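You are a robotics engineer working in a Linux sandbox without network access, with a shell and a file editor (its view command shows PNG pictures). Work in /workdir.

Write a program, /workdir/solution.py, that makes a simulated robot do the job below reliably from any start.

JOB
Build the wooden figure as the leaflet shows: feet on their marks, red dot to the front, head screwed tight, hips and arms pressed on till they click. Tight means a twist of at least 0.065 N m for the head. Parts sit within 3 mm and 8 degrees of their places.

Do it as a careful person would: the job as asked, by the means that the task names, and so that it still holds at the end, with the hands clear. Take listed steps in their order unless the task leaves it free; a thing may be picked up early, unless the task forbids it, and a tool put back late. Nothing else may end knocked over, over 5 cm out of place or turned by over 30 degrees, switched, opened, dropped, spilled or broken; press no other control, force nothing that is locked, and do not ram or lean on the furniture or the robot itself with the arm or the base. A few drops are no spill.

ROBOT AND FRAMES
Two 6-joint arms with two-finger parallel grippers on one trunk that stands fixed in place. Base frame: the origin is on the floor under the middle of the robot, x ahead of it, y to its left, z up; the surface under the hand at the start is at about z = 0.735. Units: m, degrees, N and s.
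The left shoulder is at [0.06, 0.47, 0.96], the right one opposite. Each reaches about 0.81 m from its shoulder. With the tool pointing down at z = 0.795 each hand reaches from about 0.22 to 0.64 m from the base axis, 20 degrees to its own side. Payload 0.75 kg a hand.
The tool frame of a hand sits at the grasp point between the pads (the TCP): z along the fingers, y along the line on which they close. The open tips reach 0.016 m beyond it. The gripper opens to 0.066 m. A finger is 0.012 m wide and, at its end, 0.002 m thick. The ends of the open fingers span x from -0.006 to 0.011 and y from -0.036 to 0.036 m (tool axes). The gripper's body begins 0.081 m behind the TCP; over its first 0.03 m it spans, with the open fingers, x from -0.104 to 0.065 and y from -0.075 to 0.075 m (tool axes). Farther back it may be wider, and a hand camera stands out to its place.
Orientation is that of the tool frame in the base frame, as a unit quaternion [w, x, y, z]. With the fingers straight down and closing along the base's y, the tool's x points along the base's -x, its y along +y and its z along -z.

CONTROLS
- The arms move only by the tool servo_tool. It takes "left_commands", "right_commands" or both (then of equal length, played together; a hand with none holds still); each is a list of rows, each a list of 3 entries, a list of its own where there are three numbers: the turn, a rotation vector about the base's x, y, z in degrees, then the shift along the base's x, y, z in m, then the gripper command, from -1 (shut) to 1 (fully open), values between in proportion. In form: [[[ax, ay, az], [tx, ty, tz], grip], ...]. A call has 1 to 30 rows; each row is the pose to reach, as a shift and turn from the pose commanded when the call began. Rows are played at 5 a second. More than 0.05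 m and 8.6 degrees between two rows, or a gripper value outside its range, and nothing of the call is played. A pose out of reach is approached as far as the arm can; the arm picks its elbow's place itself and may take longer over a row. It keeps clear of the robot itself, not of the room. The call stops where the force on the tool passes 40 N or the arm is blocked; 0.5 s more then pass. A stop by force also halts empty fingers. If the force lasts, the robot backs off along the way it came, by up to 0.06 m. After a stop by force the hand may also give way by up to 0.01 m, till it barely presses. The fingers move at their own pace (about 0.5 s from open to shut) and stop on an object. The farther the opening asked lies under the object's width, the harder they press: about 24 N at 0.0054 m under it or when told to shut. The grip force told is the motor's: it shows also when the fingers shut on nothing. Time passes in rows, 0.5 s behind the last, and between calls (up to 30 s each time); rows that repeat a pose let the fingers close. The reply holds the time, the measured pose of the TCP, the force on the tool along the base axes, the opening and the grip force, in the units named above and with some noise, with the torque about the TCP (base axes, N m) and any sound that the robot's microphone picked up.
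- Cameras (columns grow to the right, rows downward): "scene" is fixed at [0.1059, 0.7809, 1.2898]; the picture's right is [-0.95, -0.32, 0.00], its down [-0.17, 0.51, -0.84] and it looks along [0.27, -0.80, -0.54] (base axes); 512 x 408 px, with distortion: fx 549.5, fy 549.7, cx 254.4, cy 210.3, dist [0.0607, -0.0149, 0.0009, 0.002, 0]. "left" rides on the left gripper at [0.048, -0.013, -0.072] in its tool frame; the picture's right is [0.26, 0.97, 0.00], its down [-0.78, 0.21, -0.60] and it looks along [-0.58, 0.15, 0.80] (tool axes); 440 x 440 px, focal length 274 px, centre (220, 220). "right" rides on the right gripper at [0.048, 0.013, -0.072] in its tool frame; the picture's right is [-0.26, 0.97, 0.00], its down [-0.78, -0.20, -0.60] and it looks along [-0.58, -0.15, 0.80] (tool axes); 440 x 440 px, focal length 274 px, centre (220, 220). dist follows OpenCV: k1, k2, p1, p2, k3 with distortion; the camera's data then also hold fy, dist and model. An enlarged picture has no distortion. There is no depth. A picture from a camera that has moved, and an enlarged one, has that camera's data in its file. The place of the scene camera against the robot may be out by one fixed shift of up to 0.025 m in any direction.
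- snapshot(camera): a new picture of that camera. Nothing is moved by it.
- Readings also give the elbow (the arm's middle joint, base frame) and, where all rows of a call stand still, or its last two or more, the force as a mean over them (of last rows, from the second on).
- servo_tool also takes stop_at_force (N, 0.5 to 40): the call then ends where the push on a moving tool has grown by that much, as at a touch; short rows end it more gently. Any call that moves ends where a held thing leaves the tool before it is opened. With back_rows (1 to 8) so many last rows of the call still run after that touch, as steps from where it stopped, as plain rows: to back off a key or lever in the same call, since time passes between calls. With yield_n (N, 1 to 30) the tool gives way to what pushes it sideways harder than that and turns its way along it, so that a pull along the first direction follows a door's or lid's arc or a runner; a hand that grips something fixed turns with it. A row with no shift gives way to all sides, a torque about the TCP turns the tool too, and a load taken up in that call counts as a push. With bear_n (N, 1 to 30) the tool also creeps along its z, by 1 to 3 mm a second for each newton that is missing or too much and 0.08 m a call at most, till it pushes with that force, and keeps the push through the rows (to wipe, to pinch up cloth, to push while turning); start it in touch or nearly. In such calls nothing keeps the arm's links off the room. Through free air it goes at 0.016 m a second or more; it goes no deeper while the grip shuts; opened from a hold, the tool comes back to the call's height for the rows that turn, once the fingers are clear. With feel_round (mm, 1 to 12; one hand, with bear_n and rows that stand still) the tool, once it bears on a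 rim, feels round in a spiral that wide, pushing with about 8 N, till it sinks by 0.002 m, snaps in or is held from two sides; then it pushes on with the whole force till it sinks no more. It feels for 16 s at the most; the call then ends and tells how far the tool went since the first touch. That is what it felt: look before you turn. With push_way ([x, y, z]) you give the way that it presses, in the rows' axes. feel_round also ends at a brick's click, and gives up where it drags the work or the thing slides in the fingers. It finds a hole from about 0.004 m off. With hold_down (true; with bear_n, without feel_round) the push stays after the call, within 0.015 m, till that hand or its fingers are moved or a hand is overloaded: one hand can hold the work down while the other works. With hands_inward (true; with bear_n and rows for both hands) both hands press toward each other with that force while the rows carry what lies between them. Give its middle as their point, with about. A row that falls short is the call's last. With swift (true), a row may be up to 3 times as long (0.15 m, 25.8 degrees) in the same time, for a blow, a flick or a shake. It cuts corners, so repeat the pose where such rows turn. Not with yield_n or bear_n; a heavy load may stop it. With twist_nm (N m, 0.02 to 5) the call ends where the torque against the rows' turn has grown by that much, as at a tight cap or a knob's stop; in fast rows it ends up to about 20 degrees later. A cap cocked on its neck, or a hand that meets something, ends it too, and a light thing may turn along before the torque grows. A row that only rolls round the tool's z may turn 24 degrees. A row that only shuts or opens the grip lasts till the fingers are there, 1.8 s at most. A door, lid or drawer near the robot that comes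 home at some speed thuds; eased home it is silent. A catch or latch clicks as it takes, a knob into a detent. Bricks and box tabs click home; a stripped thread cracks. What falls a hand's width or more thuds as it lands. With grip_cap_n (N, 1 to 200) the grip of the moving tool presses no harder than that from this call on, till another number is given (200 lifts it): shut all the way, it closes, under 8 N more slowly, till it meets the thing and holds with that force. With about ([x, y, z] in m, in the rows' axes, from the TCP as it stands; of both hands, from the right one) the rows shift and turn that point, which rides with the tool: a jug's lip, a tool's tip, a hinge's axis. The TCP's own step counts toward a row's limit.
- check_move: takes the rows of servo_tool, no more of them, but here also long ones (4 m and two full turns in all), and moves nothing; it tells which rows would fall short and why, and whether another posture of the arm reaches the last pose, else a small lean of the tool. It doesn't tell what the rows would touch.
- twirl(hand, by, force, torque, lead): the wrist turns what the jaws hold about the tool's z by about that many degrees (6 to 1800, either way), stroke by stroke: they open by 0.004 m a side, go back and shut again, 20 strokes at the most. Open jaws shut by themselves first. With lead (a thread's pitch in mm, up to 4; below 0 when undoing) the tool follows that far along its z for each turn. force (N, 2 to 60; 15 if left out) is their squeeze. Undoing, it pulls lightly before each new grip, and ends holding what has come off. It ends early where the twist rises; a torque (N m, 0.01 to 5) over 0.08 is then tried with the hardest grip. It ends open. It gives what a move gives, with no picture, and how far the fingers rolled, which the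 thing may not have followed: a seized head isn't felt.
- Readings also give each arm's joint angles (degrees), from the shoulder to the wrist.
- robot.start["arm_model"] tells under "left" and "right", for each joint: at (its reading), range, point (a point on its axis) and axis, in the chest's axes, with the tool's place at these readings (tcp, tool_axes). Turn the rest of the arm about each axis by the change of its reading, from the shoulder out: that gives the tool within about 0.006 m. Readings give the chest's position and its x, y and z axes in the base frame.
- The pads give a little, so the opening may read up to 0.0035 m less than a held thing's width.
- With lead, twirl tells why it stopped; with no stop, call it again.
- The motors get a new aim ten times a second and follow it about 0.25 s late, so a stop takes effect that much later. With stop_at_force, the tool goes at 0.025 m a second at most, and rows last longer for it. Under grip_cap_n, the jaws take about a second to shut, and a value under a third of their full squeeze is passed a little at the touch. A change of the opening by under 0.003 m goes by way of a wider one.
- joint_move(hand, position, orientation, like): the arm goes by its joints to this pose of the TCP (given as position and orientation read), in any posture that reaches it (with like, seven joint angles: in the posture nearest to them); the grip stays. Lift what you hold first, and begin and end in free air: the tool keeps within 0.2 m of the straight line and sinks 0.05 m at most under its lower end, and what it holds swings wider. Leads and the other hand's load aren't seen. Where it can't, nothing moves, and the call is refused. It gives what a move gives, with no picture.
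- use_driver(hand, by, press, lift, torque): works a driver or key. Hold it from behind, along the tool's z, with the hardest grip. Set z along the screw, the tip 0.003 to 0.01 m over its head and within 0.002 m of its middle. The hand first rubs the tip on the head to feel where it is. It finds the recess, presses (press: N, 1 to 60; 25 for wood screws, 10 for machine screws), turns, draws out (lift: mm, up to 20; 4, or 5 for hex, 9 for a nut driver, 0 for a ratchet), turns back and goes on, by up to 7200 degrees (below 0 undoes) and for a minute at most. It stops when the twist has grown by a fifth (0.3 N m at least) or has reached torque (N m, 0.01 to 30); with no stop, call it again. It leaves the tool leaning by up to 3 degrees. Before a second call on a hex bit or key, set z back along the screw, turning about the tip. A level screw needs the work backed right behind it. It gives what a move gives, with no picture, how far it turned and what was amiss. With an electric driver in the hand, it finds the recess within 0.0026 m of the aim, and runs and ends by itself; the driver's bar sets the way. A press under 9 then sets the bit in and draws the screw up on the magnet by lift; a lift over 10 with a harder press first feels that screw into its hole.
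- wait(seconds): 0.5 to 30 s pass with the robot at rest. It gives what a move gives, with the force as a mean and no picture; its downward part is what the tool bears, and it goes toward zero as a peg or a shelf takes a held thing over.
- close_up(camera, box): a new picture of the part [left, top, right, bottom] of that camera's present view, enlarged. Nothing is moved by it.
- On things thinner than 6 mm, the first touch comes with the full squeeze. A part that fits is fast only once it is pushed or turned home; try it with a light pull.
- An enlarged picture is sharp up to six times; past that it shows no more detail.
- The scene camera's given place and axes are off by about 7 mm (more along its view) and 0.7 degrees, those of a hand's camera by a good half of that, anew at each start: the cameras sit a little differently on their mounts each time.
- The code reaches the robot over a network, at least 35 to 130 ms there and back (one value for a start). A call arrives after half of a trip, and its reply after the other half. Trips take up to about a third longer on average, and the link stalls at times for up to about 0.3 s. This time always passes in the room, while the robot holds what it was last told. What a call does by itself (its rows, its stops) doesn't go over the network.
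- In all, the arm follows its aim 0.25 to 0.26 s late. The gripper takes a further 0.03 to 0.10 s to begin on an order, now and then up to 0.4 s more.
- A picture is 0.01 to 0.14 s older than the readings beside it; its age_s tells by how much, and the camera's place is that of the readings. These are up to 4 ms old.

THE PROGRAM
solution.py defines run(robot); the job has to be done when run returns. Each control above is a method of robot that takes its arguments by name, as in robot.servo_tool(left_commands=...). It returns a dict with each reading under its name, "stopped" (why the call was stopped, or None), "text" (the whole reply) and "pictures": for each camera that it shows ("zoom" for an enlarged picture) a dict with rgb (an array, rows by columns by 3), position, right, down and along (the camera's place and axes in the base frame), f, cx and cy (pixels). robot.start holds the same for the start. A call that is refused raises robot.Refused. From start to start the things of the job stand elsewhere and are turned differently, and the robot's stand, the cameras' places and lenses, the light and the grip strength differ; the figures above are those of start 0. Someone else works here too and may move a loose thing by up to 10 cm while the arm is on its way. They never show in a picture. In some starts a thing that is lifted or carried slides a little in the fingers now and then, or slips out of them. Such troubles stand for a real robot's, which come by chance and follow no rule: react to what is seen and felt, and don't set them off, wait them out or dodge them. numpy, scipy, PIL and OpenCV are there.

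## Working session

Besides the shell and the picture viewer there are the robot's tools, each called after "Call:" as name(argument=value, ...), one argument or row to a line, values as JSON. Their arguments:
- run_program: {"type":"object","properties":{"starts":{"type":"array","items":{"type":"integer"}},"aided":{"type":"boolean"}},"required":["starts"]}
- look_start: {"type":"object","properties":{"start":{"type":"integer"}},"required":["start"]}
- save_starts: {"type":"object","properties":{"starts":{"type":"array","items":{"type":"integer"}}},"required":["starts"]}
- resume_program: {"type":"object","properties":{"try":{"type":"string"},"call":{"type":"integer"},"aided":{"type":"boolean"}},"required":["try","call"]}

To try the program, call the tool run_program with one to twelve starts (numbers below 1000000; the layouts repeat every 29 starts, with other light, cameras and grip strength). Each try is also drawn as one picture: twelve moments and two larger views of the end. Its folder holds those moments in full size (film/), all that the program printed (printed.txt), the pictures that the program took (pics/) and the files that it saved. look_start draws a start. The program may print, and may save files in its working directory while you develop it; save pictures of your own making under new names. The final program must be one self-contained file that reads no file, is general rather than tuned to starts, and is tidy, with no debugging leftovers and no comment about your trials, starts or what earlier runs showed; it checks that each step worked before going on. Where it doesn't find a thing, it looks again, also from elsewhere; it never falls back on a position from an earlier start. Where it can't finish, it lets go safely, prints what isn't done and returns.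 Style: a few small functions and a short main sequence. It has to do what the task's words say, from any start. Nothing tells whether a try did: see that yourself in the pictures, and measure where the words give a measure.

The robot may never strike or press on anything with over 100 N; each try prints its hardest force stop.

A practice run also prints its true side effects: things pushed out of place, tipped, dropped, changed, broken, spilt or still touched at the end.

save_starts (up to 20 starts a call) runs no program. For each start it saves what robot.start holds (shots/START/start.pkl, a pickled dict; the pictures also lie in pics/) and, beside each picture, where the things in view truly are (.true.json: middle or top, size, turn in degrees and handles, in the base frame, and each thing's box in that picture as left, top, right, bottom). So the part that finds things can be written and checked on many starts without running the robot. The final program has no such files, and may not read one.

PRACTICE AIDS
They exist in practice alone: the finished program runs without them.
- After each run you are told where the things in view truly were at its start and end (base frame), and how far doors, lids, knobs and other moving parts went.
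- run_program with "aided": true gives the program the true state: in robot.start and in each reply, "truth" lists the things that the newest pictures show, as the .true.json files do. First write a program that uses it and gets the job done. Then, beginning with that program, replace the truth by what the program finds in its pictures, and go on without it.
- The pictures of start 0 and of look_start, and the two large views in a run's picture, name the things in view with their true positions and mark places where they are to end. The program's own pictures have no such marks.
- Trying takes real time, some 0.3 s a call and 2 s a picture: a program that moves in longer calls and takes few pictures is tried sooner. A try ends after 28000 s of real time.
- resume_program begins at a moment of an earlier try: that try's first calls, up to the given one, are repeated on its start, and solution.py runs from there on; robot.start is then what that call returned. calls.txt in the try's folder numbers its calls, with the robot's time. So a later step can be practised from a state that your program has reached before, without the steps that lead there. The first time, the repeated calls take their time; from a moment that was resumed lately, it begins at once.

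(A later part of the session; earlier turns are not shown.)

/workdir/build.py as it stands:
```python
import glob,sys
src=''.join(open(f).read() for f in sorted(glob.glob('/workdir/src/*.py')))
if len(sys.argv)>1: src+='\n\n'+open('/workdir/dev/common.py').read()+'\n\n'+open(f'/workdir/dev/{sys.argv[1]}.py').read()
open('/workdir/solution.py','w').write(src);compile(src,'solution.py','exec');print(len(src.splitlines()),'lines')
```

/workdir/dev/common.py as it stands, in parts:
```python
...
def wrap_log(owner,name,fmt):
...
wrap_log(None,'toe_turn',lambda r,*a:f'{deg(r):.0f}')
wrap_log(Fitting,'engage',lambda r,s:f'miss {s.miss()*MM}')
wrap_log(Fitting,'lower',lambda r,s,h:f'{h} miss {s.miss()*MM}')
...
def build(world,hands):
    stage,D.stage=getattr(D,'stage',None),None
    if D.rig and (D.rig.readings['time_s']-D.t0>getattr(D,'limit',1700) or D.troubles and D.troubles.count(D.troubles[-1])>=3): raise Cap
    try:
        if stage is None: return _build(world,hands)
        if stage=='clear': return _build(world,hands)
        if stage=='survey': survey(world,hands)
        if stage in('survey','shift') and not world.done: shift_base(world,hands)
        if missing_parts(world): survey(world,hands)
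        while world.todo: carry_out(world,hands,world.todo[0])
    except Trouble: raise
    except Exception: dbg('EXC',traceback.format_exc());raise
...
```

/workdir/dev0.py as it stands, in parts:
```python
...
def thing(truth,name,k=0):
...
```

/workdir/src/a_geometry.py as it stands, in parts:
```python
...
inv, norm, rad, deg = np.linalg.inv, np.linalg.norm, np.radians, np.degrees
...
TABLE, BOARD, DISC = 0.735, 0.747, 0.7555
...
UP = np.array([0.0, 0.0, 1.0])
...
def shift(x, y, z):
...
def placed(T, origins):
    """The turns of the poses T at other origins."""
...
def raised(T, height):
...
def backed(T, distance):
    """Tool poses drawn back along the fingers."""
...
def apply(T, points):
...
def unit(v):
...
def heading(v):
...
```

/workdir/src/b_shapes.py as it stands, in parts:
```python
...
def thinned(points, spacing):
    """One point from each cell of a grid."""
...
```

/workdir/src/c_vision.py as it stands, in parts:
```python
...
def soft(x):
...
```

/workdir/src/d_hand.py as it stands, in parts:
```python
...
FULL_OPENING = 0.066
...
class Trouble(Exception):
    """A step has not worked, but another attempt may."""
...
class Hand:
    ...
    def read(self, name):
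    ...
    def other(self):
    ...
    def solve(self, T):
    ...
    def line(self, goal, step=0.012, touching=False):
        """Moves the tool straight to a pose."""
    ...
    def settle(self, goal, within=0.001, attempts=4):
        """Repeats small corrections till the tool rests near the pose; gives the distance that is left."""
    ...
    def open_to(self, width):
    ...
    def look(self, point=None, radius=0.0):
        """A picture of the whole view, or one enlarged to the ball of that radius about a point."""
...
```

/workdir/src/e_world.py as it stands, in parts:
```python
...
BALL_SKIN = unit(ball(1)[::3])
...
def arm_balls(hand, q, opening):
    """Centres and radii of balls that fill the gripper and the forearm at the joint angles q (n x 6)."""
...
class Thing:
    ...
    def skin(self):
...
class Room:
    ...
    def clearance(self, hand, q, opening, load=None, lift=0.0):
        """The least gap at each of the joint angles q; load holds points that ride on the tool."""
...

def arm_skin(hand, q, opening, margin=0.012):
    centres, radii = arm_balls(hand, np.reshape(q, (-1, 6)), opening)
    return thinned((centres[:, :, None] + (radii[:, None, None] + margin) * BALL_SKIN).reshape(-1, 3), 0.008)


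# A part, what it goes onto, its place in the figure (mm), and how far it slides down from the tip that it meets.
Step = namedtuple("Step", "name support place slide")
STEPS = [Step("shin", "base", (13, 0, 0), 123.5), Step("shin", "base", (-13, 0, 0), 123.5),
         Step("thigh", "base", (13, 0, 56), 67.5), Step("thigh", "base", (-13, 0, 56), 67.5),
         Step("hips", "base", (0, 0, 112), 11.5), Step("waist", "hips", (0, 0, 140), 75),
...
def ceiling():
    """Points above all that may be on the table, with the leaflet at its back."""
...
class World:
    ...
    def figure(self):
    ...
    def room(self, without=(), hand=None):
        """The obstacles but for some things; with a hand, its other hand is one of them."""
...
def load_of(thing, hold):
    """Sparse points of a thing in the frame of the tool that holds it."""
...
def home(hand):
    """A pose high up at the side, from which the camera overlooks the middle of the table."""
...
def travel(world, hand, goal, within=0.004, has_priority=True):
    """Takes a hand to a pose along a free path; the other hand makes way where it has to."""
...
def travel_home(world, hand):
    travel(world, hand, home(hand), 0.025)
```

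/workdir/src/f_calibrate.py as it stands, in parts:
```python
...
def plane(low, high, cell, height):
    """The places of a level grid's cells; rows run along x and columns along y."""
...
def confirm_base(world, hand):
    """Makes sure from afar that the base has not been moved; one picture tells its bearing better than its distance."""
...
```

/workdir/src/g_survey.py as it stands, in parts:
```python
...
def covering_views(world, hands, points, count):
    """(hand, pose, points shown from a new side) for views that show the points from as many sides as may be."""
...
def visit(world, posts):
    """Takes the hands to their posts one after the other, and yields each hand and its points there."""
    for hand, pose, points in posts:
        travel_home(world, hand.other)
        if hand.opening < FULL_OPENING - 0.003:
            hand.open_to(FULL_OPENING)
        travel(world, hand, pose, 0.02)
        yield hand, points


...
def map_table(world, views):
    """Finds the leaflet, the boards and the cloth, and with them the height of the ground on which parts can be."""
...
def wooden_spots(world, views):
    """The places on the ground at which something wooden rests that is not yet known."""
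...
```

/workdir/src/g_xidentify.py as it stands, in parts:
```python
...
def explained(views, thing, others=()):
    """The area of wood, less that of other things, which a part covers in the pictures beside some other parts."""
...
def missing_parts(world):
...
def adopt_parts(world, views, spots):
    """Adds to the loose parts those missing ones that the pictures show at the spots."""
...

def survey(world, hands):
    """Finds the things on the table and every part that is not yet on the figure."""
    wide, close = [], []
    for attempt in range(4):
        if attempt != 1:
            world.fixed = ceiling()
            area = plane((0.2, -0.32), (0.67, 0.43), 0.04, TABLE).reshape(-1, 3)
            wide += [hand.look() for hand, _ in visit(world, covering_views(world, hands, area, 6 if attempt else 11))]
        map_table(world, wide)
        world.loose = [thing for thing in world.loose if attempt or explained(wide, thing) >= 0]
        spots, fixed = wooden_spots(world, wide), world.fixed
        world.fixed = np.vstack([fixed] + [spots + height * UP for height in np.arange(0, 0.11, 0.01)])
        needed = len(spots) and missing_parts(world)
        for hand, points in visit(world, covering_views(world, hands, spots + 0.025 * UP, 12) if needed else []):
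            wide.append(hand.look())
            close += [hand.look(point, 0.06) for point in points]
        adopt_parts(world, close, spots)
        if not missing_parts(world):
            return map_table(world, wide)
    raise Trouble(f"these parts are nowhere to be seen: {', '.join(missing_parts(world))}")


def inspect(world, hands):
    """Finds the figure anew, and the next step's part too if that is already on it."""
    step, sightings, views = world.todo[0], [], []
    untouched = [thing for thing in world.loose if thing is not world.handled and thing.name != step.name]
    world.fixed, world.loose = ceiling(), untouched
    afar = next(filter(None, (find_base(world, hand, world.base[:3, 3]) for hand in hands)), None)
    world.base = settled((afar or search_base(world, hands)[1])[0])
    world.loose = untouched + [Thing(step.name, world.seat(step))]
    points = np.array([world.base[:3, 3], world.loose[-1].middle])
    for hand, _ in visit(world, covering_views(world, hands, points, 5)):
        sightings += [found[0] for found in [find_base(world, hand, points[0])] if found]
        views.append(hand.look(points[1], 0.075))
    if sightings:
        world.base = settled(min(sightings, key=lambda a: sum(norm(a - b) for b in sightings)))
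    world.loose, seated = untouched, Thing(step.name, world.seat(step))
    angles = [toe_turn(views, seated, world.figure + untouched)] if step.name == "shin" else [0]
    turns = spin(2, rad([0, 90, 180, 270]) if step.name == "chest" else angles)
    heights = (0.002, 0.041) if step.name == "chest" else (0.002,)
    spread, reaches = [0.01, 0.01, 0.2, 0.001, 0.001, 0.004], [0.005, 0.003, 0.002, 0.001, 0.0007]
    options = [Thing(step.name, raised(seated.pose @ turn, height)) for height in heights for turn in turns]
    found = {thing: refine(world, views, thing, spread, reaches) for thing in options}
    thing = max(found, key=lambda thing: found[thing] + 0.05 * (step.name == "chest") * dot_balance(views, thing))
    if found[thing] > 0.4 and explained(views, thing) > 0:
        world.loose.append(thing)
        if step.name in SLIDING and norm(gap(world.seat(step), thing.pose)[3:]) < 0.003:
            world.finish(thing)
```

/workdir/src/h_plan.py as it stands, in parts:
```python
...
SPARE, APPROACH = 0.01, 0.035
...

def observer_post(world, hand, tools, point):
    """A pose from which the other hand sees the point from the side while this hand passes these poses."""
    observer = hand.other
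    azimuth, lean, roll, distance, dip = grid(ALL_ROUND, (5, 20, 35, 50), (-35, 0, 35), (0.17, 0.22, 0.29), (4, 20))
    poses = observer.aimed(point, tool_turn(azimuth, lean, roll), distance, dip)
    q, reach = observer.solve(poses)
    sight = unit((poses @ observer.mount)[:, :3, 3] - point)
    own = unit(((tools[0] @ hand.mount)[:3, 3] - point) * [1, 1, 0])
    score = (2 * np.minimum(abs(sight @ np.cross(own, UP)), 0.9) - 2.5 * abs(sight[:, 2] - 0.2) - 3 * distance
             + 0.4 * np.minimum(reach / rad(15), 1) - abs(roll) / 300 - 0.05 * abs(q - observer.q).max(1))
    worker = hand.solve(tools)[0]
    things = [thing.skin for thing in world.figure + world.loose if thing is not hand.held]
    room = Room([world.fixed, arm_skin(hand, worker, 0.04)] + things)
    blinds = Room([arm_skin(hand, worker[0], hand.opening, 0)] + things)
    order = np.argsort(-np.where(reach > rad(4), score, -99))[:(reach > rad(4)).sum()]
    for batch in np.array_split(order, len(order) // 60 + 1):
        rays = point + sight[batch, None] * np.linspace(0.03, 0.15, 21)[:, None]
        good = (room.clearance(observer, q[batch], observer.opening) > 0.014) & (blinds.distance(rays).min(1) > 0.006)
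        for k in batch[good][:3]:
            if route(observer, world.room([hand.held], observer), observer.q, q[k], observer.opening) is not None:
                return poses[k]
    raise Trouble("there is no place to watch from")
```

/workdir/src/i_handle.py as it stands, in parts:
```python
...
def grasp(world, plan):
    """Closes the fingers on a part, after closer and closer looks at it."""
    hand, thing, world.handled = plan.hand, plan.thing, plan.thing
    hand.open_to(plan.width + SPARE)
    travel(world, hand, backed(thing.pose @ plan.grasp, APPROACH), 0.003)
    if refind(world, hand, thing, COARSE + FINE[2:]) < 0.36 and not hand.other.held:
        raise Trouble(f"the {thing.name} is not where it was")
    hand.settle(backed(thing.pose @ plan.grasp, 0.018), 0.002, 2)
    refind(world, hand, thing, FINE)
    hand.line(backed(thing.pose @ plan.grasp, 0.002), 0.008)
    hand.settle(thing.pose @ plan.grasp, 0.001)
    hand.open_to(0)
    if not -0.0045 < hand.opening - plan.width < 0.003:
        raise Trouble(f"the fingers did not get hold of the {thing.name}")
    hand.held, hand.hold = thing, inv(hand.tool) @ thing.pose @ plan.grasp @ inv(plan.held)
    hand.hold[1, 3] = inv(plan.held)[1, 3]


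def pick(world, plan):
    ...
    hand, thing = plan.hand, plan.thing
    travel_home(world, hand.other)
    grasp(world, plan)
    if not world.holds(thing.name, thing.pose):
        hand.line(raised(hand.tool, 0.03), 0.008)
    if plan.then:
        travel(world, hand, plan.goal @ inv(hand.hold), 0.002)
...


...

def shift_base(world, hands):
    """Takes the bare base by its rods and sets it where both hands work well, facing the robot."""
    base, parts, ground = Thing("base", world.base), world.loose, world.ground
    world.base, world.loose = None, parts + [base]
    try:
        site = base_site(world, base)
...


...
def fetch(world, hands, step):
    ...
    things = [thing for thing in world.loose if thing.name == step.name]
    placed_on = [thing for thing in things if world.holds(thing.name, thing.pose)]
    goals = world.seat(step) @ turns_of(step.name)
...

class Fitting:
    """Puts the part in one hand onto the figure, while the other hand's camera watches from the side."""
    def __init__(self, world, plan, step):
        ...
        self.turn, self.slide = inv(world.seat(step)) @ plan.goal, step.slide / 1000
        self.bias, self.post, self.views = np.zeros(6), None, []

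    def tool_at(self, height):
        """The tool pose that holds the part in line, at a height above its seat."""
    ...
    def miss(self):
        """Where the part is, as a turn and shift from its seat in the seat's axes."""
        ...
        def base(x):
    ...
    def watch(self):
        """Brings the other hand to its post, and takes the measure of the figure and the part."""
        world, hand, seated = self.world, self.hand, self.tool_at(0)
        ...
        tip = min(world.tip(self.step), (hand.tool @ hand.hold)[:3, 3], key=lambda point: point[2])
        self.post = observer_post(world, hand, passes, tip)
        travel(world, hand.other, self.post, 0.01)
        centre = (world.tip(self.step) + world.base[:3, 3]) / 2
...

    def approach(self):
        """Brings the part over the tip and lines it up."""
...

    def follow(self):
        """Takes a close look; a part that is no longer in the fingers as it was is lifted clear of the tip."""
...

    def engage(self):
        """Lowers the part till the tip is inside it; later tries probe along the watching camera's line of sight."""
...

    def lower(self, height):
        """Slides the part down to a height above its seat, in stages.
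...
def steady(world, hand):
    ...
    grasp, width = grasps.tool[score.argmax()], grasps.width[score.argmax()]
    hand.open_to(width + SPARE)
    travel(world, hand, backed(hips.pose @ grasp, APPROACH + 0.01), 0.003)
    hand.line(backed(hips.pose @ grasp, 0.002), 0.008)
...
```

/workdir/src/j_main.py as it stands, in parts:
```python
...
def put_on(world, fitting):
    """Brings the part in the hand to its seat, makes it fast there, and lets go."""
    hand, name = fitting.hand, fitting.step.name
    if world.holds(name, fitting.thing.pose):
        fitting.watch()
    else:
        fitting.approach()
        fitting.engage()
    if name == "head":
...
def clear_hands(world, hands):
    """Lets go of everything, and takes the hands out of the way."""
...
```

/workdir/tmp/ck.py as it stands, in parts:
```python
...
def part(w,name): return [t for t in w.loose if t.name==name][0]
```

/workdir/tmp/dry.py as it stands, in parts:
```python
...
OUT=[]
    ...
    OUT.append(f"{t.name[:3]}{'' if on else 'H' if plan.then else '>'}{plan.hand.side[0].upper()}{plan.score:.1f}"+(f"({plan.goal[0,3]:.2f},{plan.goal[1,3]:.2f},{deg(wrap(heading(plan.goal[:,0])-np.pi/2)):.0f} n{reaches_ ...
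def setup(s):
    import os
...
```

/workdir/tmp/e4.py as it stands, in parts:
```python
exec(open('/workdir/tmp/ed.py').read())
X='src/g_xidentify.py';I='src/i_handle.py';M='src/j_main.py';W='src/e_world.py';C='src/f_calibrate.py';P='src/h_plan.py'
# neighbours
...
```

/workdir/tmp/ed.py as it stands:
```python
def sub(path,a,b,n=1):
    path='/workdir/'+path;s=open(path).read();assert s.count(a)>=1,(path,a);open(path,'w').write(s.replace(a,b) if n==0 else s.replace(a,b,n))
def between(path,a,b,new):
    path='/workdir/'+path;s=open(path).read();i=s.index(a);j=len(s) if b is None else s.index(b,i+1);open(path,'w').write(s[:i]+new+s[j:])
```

View /workdir/tmp/m.png

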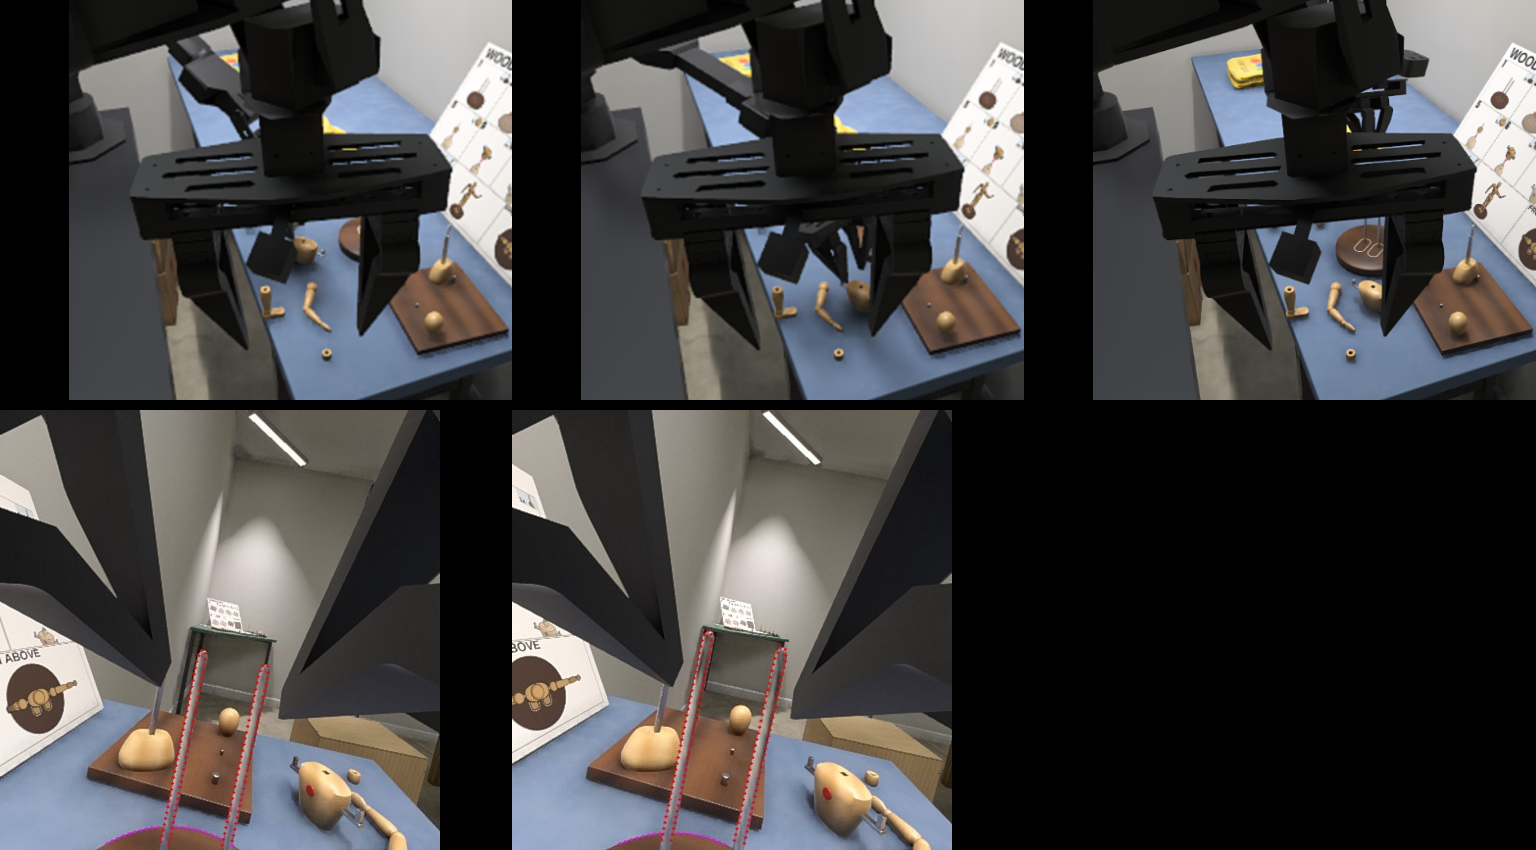

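```bash
cd /workdir; python3 - <<'E'
exec(open('tmp/ed.py').read())
f='src/e_world.py'
between(f,'def arm_skin(','\n\n# A part, what','''def arm_skin(hand, q, opening, margin=0.012):
    """Points all over an arm, and over what it holds, at one or more sets of joint angles."""
    q = np.reshape(q, (-1, 6))
    centres, radii = arm_balls(hand, q, opening)
    skins = [centres[:, :, None] + (radii[:, None, None] + margin) * BALL_SKIN]
    if hand.held:
        skins.append(apply(hand.tool_at(q), load_of(hand.held, hand.hold)))
    return thinned(np.vstack([skin.reshape(-1, 3) for skin in skins]), 0.008)
''')
sub(f,'''    travel(world, hand, home(hand), 0.025)
''','''    travel(world, hand, home(hand), 0.025)


def set_opening(world, hand, width):
    """Sets the empty fingers to a width; where they could meet something in doing so, the hand goes home first."""
    if abs(hand.opening - width) > 0.002:
        openings = np.linspace(hand.opening, width, 4)
        if world.room().clearance(hand, np.tile(hand.q, (4, 1)), openings).min() < 0.004:
            travel_home(world, hand)
        hand.open_to(width)
''')
f='src/g_survey.py'
sub(f,'''        if hand.opening < FULL_OPENING - 0.003:
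            hand.open_to(FULL_OPENING)
''','''        set_opening(world, hand, FULL_OPENING)
''')
f='src/g_xidentify.py'
between(f,'def survey(','\n\ndef inspect','''def fence_off(world, spots, height):
    """Takes whatever rests at the spots as an obstacle of that height."""
    world.fixed = np.vstack([world.fixed] + [spots + z * UP for z in np.arange(0, height, 0.01)])


def survey(world, hands):
    """Finds the things on the table and, as far as they can be seen, the parts that are not yet on the figure."""
    wide, close = [], []
    for attempt in range(4):
        if attempt != 1:
            world.fixed = ceiling()
            area = plane((0.2, -0.32), (0.67, 0.43), 0.04, TABLE).reshape(-1, 3)
            wide += [hand.look() for hand, _ in visit(world, covering_views(world, hands, area, 6 if attempt else 11))]
        map_table(world, wide)
        world.loose = [thing for thing in world.loose if attempt or explained(wide, thing) >= 0]
        spots = wooden_spots(world, wide)
        fence_off(world, spots, 0.11)
        needed = len(spots) and missing_parts(world)
        for hand, points in visit(world, covering_views(world, hands, spots + 0.025 * UP, 12) if needed else []):
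            wide.append(hand.look())
            close += [hand.look(point, 0.06) for point in points]
        adopt_parts(world, close, spots)
        if not missing_parts(world):
            return map_table(world, wide)
    map_table(world, wide)
    fence_off(world, wooden_spots(world, wide), 0.03)
''')
f='src/h_plan.py'
sub(f,'''def observer_post(world, hand, tools, point):
    """A pose from which the other hand sees the point from the side while this hand passes these poses."""
''','''def observer_post(world, hand, tools, point, shunned):
    """A pose from which the other hand sees the point from the side while this hand passes these poses.

    Where it can, it keeps away from the shunned directions.
    """
''')
sub(f,'''    worker = hand.solve(tools)[0]
''','''    score -= sum(3 * soft((unit(sight[:, :2]) @ unit(way[:2]) - 0.75) / 0.3) for way in shunned)
    worker = hand.solve(tools)[0]
''')
f='src/i_handle.py'
sub(f,'''    hand.open_to(plan.width + SPARE)
''','''    set_opening(world, hand, plan.width + SPARE)
''')
sub(f,'''    hand.open_to(width + SPARE)
    travel(world, hand, backed(hips''','''    set_opening(world, hand, width + SPARE)
    travel(world, hand, backed(hips''')
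sub(f,'''        hand.line(raised(hand.tool, 0.03), 0.008)
''','''        lifted = raised(hand.tool, 0.03)
        hand.line(lifted, 0.008)
        hand.settle(lifted, 0.006)
''')
sub(f,'''    placed_on = [thing for''','''    if not things:
        raise Trouble(f"the {step.name} is nowhere to be seen")
    placed_on = [thing for''')
sub(f,'''        self.bias, self.post, self.views = np.zeros(6), None, []
''','''        self.bias, self.post, self.views = np.zeros(6), None, []
        self.shunned = [step.place[0] * world.base[:3, 0]] if step.name.endswith("arm") else []
''')
sub(f,'''        """Brings the other hand to its post, and takes the measure of the figure and the part."""''','''        """Brings the other hand to a new post, and takes the measure of the figure and the part."""''')
sub(f,'''        self.post = observer_post(world, hand, passes, tip)
''','''        self.post = observer_post(world, hand, passes, tip, self.shunned)
        self.shunned.append((self.post @ hand.other.mount)[:3, 3] - tip)
''')
between(f,'    def approach(self)','    def follow(self)','')
between(f,'    def engage(self)','    def lower(self','''    def probe(self, offset):
        """Lowers the part, so many mm off along the watching camera's line of sight; tells whether the tip went in."""
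        hand, aside = self.hand, shift(*unit(self.shunned[-1] * [1, 1, 0]) * offset / 1000)
        self.follow()
        hand.settle(aside @ self.tool_at(self.slide + 0.003), 0.0008, 3)
        hand.line(aside @ self.tool_at(self.slide - 0.007), 0.003, touching=True)
        self.follow()
        depth, off_line = self.slide - self.miss()[5], norm(self.miss()[3:5])
        if depth > 0.0015 and off_line < (0.0024 if depth < 0.004 else 0.004):
            return True
        hand.line(raised(hand.tool, max(0.007, depth + 0.004)))
        return False

    def engage(self):
        """Brings the part over the tip and onto it; after a few misses it is watched from elsewhere."""
        confirm_base(self.world, self.hand.other)
        for offsets in ((0, 0, 1.3, -1.3), (0, 0, -1.3, 1.3), (0, 1.3, -1.3, 2.3, -2.3)):
            travel(self.world, self.hand, self.tool_at(self.slide + 0.016), 0.003)
            self.watch()
            self.hand.settle(self.tool_at(self.slide + 0.006), 0.0015, 2)
            if any(map(self.probe, offsets)):
                return
        raise Trouble(f"the {self.thing.name} does not go on")

''')
f='src/j_main.py'
sub(f,'''        fitting.approach()
''','')
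sub(f,'''        shift_base(world, hands)
    if missing_parts(world):
        survey(world, hands)
''','''        shift_base(world, hands)
        if missing_parts(world):
            clear_hands(world, hands)
            survey(world, hands)
''')
sub('dev/common.py',"        if missing_parts(world): survey(world,hands)\n","        if stage in('survey','shift') and missing_parts(world): clear_hands(world,hands);survey(world,hands)\n")
sub('dev/common.py',"wrap_log(Fitting,'engage'","wrap_log(Fitting,'probe',lambda r,s,o:f'{o} {r} sight {deg(heading(apply(inv(placed(s.world.base,np.zeros(3))),s.shunned[-1]))):.0f}')\nwrap_log(Fitting,'engage'")
E
grep -n "def gripper_centres" -A3 src/e_world.py; python3 build.py; python3 tmp/unused.py;  awk 'length>120 {print FILENAME":"FNR": "length}' src/*.py; cat tmp/dry0.py | head -30; cat tmp/t40.py
```

```text
24:def gripper_centres(tools, openings):
25-    return apply(tools, BALLS[:, :3] + np.multiply.outer(openings, np.outer(BALLS[:, 4], [0, 0.5, 0])))
26-
27-
2276 lines
undefined set()
229 functions; longest [(45, 'fit'), (30, 'visible_edges'), (30, 'find_edges'), (28, 'identify'), (26, 'observer_post'), (26, 'inspect'), (25, 'measure'), (25, 'covering_views')]
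exec(open('/workdir/tmp/lib.py').read())
from tools_truth import truth
class Fake:
    class Refused(Exception): pass
    def __init__(s):
        s.start={}
        for side in SIDE:
            T=placed(tool_turn(25*SIDE[side],10),[0.3,-0.38*SIDE[side],1.08]);s.put(s.start,side,T);s.start[side+'_grip_width']=0.066
    @staticmethod
    def put(d,side,T):
        d[side+'_position']=T[:3,3].tolist();d[side+'_orientation']=np.roll(Rotation.from_matrix(T[:3,:3]).as_quat(),1).tolist()
import time
exec(open('/workdir/tmp/dry.py').read().split("if __name__")[0])
class FakeR:
    Refused=Exception
    def __init__(s,start): s.start=start
def ck(run,call):
    path=glob.glob(f'/workdir/runs/{run}/ck_{call:04d}_*.pkl')[0]
    st=pickle.load(open(path,'rb'));rig=Rig(FakeR(st['readings']));w=World();w.__dict__.update(st['world']);w.done=STEPS[:st['ndone']]
    w.loose=[Thing(d['name'],d['pose']) for d in st['things']]
    for h,d,k in zip(rig.hands,st['hands'],st['held']): h.__dict__.update(d);h.held=None if k is None else w.loose[k]
    return rig,w
rig,w=ck(sys.argv[1],int(sys.argv[2]));H=rig.hands
print([(t.name,t.middle.round(3)) for t in w.loose],w.base[:3,3],w.setbacks)
w.setbacks=1
t0=time.time()
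while w.todo:
    try: carry_out(w,H,w.todo[0])
    except Trouble as e: print('!!',e);break
    print(OUT,time.time()-t0);OUT.clear()
```

```bash
cd /workdir; python3 - <<'E'
exec(open('tmp/ed.py').read())
sub('tmp/dry.py',"def setup(s):","""_w=Fitting.watch
def watch(s):
    _w(s)
    if s.step.name.endswith('arm'): OUT.append('@%.0f'%deg(heading(apply(inv(placed(s.world.base,np.zeros(3))),s.shunned[-1]))))
Fitting.watch=watch
def setup(s):""")
E
(python3 tmp/dry.py 21 13 0 15 3 7 9 11 > tmp/d1.txt 2>&1 &  python3 tmp/dry.py 1 2 4 6 8 10 12 23 > tmp/d2.txt 2>&1; wait); cut -c1-260 tmp/d1.txt tmp/d2.txt; python3 tmp/t40.py 027_start50 697 | tail -2
```

```text
21 36s n0.625 wav>L4.4 bas>L3.0(0.32,-0.04,-15 n0.500) shiR4.5 shiR3.2 thiR4.6 thiL4.1 hipR4.5 waiR4.4 cheR4.5 necR3.7 heaR4.7 hanL2.8 @-145 wavL3.8 @-113
13 63s n0.626 shi>L4.6 che>L3.8 bas>L1.6(0.38,0.08,0 n0.505) shiL4.6 shiL4.4 thiL4.7 thiL4.6 hipR3.8 waiL3.8 che>R4.0 cheL4.0 necR3.6 hea>R4.2 heaL4.2 hanL3.2 @145 wavR3.8 @40
0 37s n0.434 bas>L4.3(0.30,0.09,0 n0.449) shiL4.6 shiL4.2 thiL4.7 thiL4.7 hipR2.5 waiL4.4 cheL4.5 necL3.7 hea>R4.3 heaL4.3 hanL3.3 @145 wavL3.7 @-124
15 44s n0.579 bas>R4.0(0.34,-0.05,0 n0.503) shiL4.5 shi>L4.5 shiR4.6 thiL4.5 thiR3.7 hipL3.2 waiR3.1 cheR3.8 necR4.0 heaR4.7 hanL2.9 @-145 wavR3.9 @53
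3 49s n0.447 bas>L4.6(0.30,0.08,0 n0.460) shiL4.6 shiHL10.0 thiL4.7 thiL4.7 hipL4.5 waiHR10.1 cheR3.0 - hea>R4.0 heaL4.0 hanL3.3 @-139 wavL3.5 @-124
7 45s n0.536 bas>L3.6(0.37,0.08,0 n0.501) shiL4.6 shiL4.5 thiL4.7 thiL4.6 hipR4.3 waiR4.0 cheL4.5 necR3.0 hea>R4.6 heaL4.7 hanL3.3 @-153 wavR3.9 @40
9 39s n0.556 bas>L4.3(0.34,0.05,0 n0.504) shiL4.6 shiL4.3 thiL4.7 thiL4.6 hipR4.3 waiR3.9 cheR3.6 necR3.4 hea>R4.3 heaL4.3 hanL2.7 @-139 wavR3.8 @40
11 42s n0.543 wai>R4.5 bas>L4.2(0.34,0.05,0 n0.504) shiL4.6 shiR3.0 thiL4.7 thiR4.3 hipR4.2 waiL4.3 cheR2.4 necR3.4 hea>R4.4 heaL4.4 hanL1.8 @141 wavR3.8 @-41
1 32s n0.488 shiL4.6 shiL4.4 thiL4.7 thiL3.2 hipR4.3 waiR4.1 cheR3.8 necL4.0 hea>R4.3 heaL4.3 hanL3.0 @141 wavR3.8 @40
2 42s n0.524 bas>L4.4(0.33,0.07,0 n0.486) shiL4.6 shiL4.1 thiL4.7 thiL4.6 hipR4.1 waiL4.3 cheR4.4 necL4.0 hea>R4.4 heaL4.4 hanL3.3 @-139 wavR3.9 @53
4 48s n0.590 che>R4.5 bas>L2.3(0.32,0.04,15 n0.503) shiL4.6 shiHL9.5 thiL4.7 thiL4.6 hipR4.3 waiL4.4 cheR4.4 necR3.8 hea>R4.4 heaL4.4 hanL3.2 @-139 wavR3.9 @35
6 32s n0.507 bas>L4.3(0.35,0.06,0 n0.505) shiL4.6 - thiL4.7 thiL4.5 hipR4.3 waiR3.8 cheL3.5 necR3.3 hea>R4.6 heaL4.6 hanL3.3 @-139 wavR3.8 @-41
8 45s n0.549 bas>L3.4(0.37,0.08,0 n0.497) shiL4.6 shiL3.8 thiL4.7 thiR4.4 hipR3.2 waiL4.3 che>R4.5 cheL4.5 necR3.0 hea>R4.4 heaL4.4 hanL3.3 @-139 wavR3.8 @40
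10 46s n0.404 bas>L2.9(0.28,0.13,0 n0.404) shiL4.6 shiL4.4 thiL4.7 thiL4.7 hipR3.8 waiR4.1 cheL4.6 necL4.0 hea>R4.3 heaL4.3 hanL3.3 @-139 wavR3.8 @40
12 51s n0.499 shiL4.6 shiL4.4 thiL4.7 thiL4.6 hipHR11.4 waiR4.1 cheHR10.5 necL3.7 hea>R4.4 heaL4.4 hanL3.3 @-150 wavR3.8 @52
23 34s n0.554 bas>R4.2(0.32,-0.07,0 n0.479) shiR4.5 shiR4.3 thiR4.6 thiL4.5 hipL3.8 waiR4.3 cheR4.5 necR3.8 heaR4.8 hanL3.2 @-145 wavR3.9 @53
[('waving arm', array([0.4 , 0.09, 0.74]))] [ 0.32 -0.04  0.76] 0
['wavL3.7', '@-96'] 4.7983238697052
```

```bash
cd /workdir; python3 - <<'E'
import glob,json
for run in ('029_start29','029_start32'):
    F=sorted((int(f.split('/')[-1].split('_')[0]),f) for f in glob.glob(f'runs/{run}/pics/*.png'))
    s=[n for n,f in F if 'zoom' not in f];print(run,s)
E
```

```text
029_start29 [0, 0, 0, 3, 4, 7, 50, 53, 55, 57, 60, 63, 66, 69, 71, 74, 76, 80, 88, 97, 106, 114, 125, 129, 138, 145, 154, 164, 171, 239, 264, 266, 268, 270, 273, 276, 278, 280, 282, 285, 287, 290, 295, 296, 298, 299, 301, 304, 309, 312, 316, 321, 325, 522, 570, 617, 667, 740, 905]
029_start32 [0, 0, 0, 3, 4, 6, 53, 56, 58, 61, 63, 65, 68, 72, 74, 76, 79, 83, 91, 95, 104, 114, 116, 119, 130, 143, 154, 162, 172, 282, 335, 382, 430, 466, 472, 477, 501, 503, 505, 507, 510, 513, 516, 518, 520, 522, 524, 528, 532, 536, 541, 545, 608, 732, 896]
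```

```bash
cd /workdir; python3 tmp/pm.py 029_start29 222 246 4 330; cp tmp/m.png tmp/m1.png; python3 tmp/pm.py 029_start32 476 496 4 330
```

```text
9
11
```

View /workdir/tmp/m1.png

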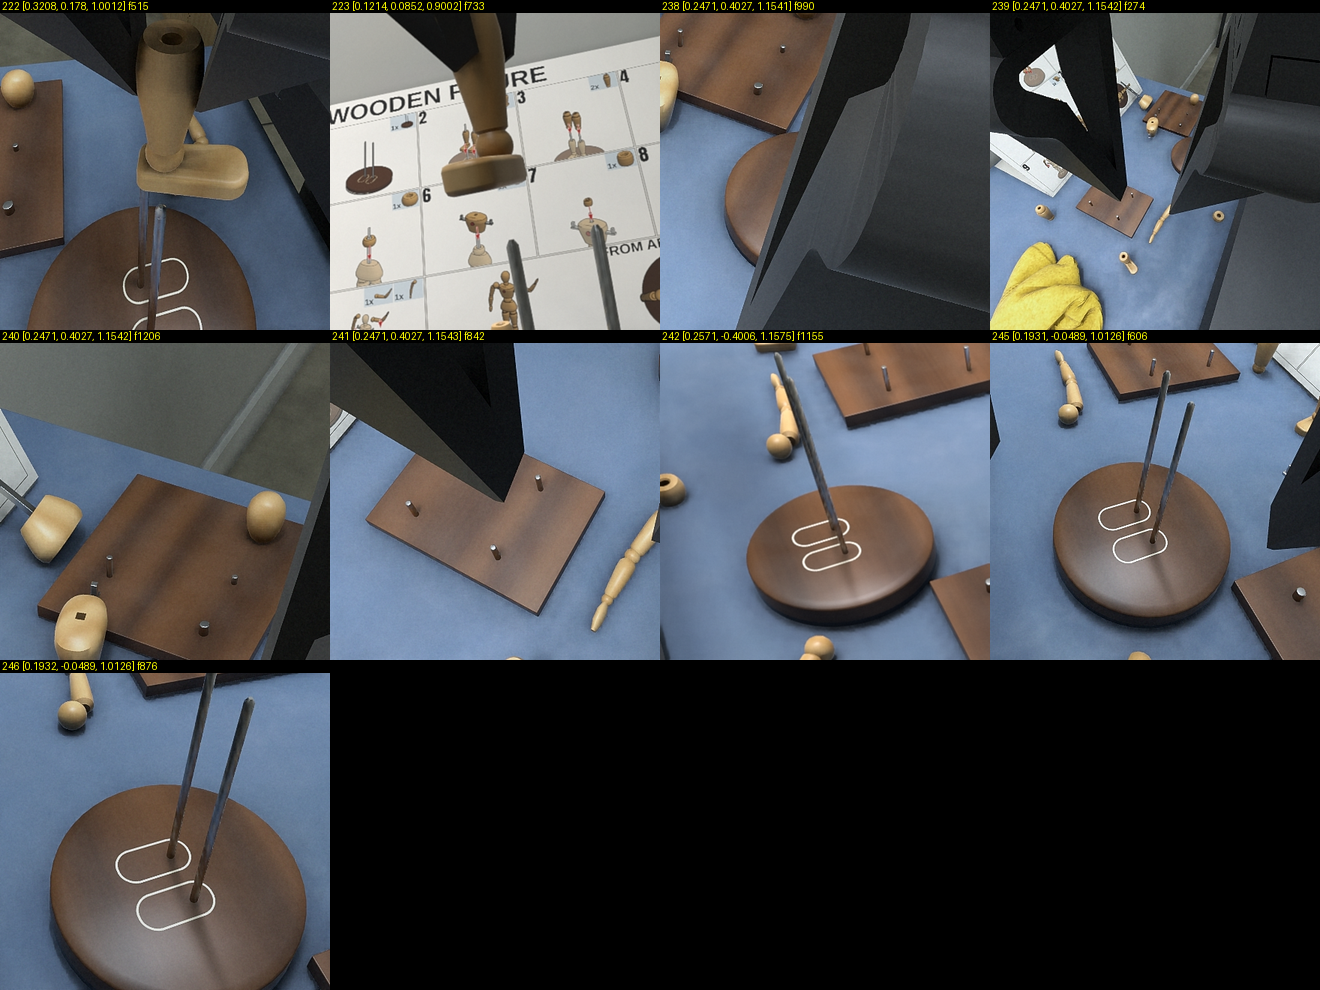

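View /workdir/tmp/m.png

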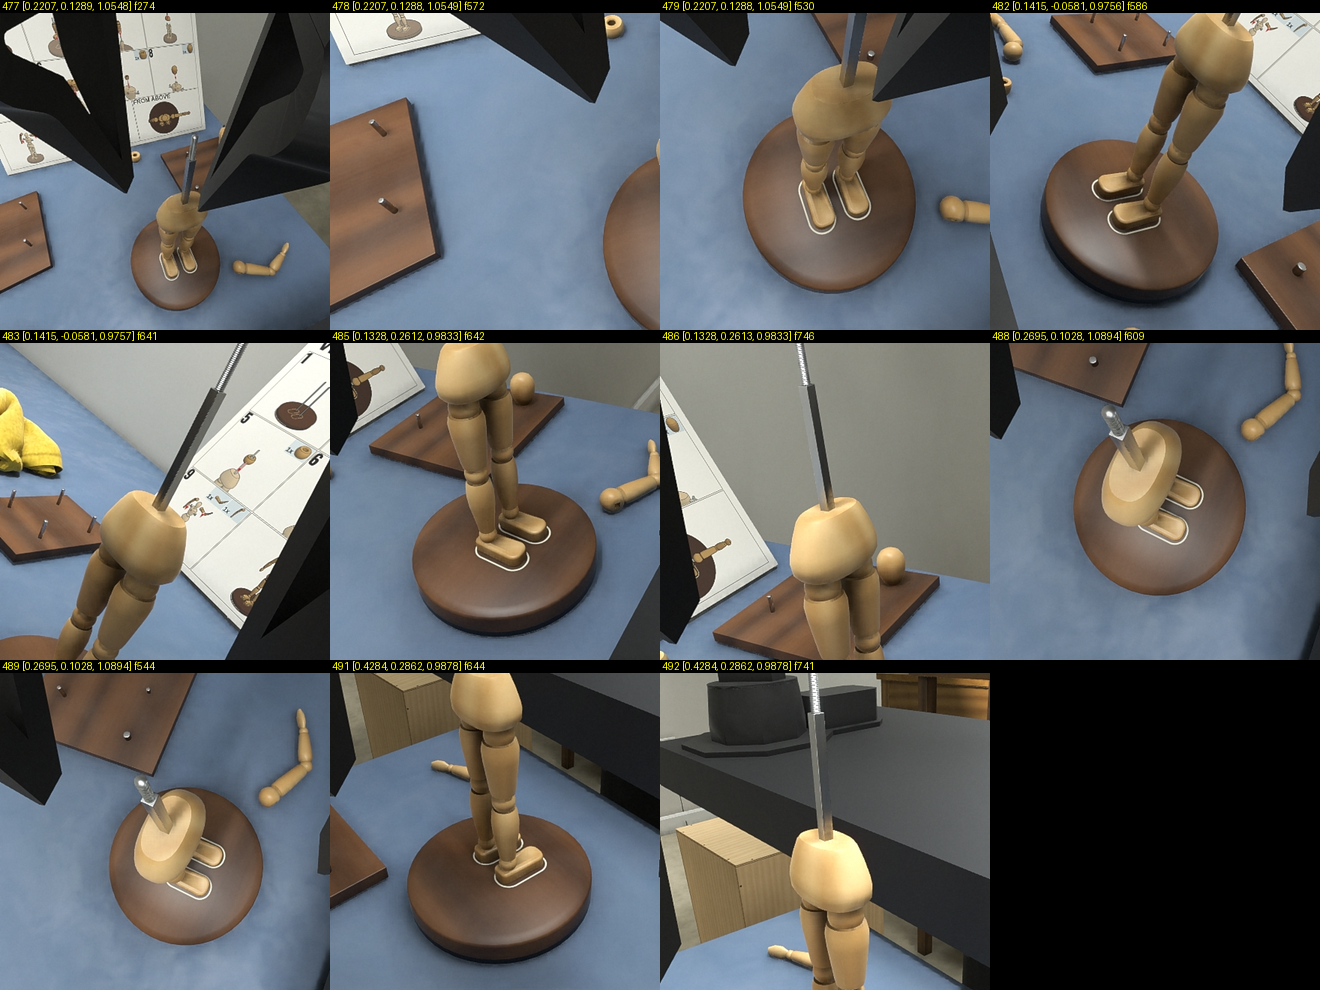

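```bash
cd /workdir; python3 - <<'E'
exec(open('tmp/ed.py').read())
sub('src/j_main.py','''    hand, name = fitting.hand, fitting.step.name
''','''    hand, name = fitting.hand, fitting.step.name
    set_opening(world, hand.other, FULL_OPENING)
''')
E
(python3 tmp/dry.py 21 13 0 15 5 14 16 17 > tmp/d1.txt 2>&1 &  python3 tmp/dry.py 18 19 20 22 24 25 26 27 28 > tmp/d2.txt 2>&1; wait); cut -c1-260 tmp/d1.txt tmp/d2.txt; python3 build.py full
```

```text
21 37s n0.625 wav>L4.4 bas>L3.0(0.32,-0.04,-15 n0.500) shiR4.5 shiR3.2 thiR4.6 thiL4.1 hipR4.5 waiR4.4 cheR4.5 necR3.7 heaR4.7 hanL2.8 @-145 wavL3.8 @-113
13 63s n0.626 shi>L4.6 che>L3.8 bas>L1.6(0.38,0.08,0 n0.505) shiL4.6 shiL4.4 thiL4.7 thiL4.6 hipR3.8 waiL3.8 che>R4.0 cheL4.0 necR3.6 hea>R4.2 heaL4.2 hanL3.2 @145 wavR3.8 @49
0 36s n0.434 bas>L4.3(0.30,0.09,0 n0.449) shiL4.6 shiL4.2 thiL4.7 thiL4.7 hipR2.5 waiL4.4 cheL4.5 necL3.7 hea>R4.3 heaL4.3 hanL3.3 @145 wavL3.7 @-124
15 40s n0.579 bas>R4.0(0.34,-0.05,0 n0.503) shiL4.5 shi>L4.5 shiR4.6 thiL4.5 thiR3.7 hipL3.2 waiR3.1 cheR3.8 necR4.0 heaR4.7 hanL2.9 @-145 wavR3.9 @49
5 30s n0.423 bas>L4.1(0.30,0.10,0 n0.439) shiL4.6 shiL4.5 thiL4.7 thiL4.7 hipR4.3 waiL4.4 cheL1.0 necR3.6 hea>R4.0 heaL4.0 hanL3.2 @-139 -
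14 37s n0.556 bas>L4.1(0.35,0.06,0 n0.505) shiL4.6 shiL4.0 thiL4.7 thiL4.6 hipR4.3 waiL3.9 cheR4.4 necR3.7 hea>R4.6 heaL4.6 hanL3.3 @-139 wavR3.9 @49
16 28s n0.499 bas>L3.6(0.38,0.08,0 n0.505) shiL4.6 shiL4.3 thiL4.6 thiL4.0 hipR3.8 waiL4.3 che>L3.2 cheL3.7 necL3.8 hea>R4.3 heaL4.3 hanL3.3 @-153 wavR3.3 @40
17 55s n0.549 bas>R3.5(0.34,0.05,15 n0.504) shiL4.6 shi>L3.9 shiR4.4 thiL4.7 thiL4.5 hipR4.3 waiR3.9 cheR4.0 necL3.6 hea>R4.3 heaL4.3 hanL3.3 @140 wavR3.9 @49
18 47s n0.566 nec>L4.5 bas>L4.1(0.35,0.06,0 n0.505) shiL4.6 shiR4.5 thiL4.7 thiL4.6 hipHR11.1 waiL4.4 che>R4.3 cheR4.3 necL4.0 hea>R4.6 heaL4.7 hanL3.3 @-139 wavR3.9 @49
19 29s n0.559 bas>R4.0(0.34,-0.05,0 n0.503) shiHL9.1 - thiR4.6 thiL4.5 hipR3.9 waiR4.2 cheR3.7 necR4.0 heaR4.7 hanL3.2 @-145 wavR3.8 @-41
20 38s n0.507 bas>L4.4(0.34,0.06,0 n0.494) shiL4.6 shiL4.5 thiL4.7 thiL4.6 hipR4.3 waiL4.4 cheL4.5 necR3.8 hea>R4.6 heaL4.7 hanL3.3 @-139 wavR3.9 @49
22 31s n0.499 shiL4.6 shiR3.9 thiL4.7 thiL4.6 hipR4.2 waiR4.1 cheR4.2 necL3.9 hea>R4.5 heaL4.5 hanL3.3 @151 wavR3.8 @35
24 31s n0.515 bas>L3.8(0.31,-0.03,0 n0.504) shiL4.6 shiL4.2 thiL4.6 thiR4.6 hipR4.5 waiL3.9 cheR4.5 necR3.9 heaR4.7 hanL3.3 @-145 wavR3.8 @39
25 35s n0.534 bas>R3.5(0.34,0.05,15 n0.504) shiL4.6 shiL4.2 thiL4.7 thiL4.6 hipR4.4 waiL4.3 !!chest: there is no way to bring the chest to the figure []!! necR3.8 hea>R4.2 heaL4.2 hanL3.3 @140 wavR3.9 @49
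26 30s n0.498 bas>L4.5(0.32,0.07,0 n0.483) shiL4.6 shiL4.5 thiL4.6 thiL4.6 hipR4.3 waiR3.9 cheL3.8 necR3.8 hea>R3.8 heaL3.8 hanL3.3 @-139 wavR3.8 @-35
27 70s n0.562 shi>L4.6 bas>L4.2(0.31,0.05,0 n0.486) shiL4.6 shiR4.5 thiL4.7 thiL4.6 hipR4.4 waiR4.3 che>R4.4 cheR4.4 necR3.3 hea>R4.4 heaL4.4 hanHL8.7 @-52 wavR3.9 @49
28 21s n0.538 bas>R4.2(0.32,-0.04,0 n0.505) shiL4.5 shiR2.9 thiL4.6 thiL4.6 hipR4.4 waiR4.4 cheR4.2 necR3.9 heaR4.7 hanL3.3 @-145 -
2444 lines
```

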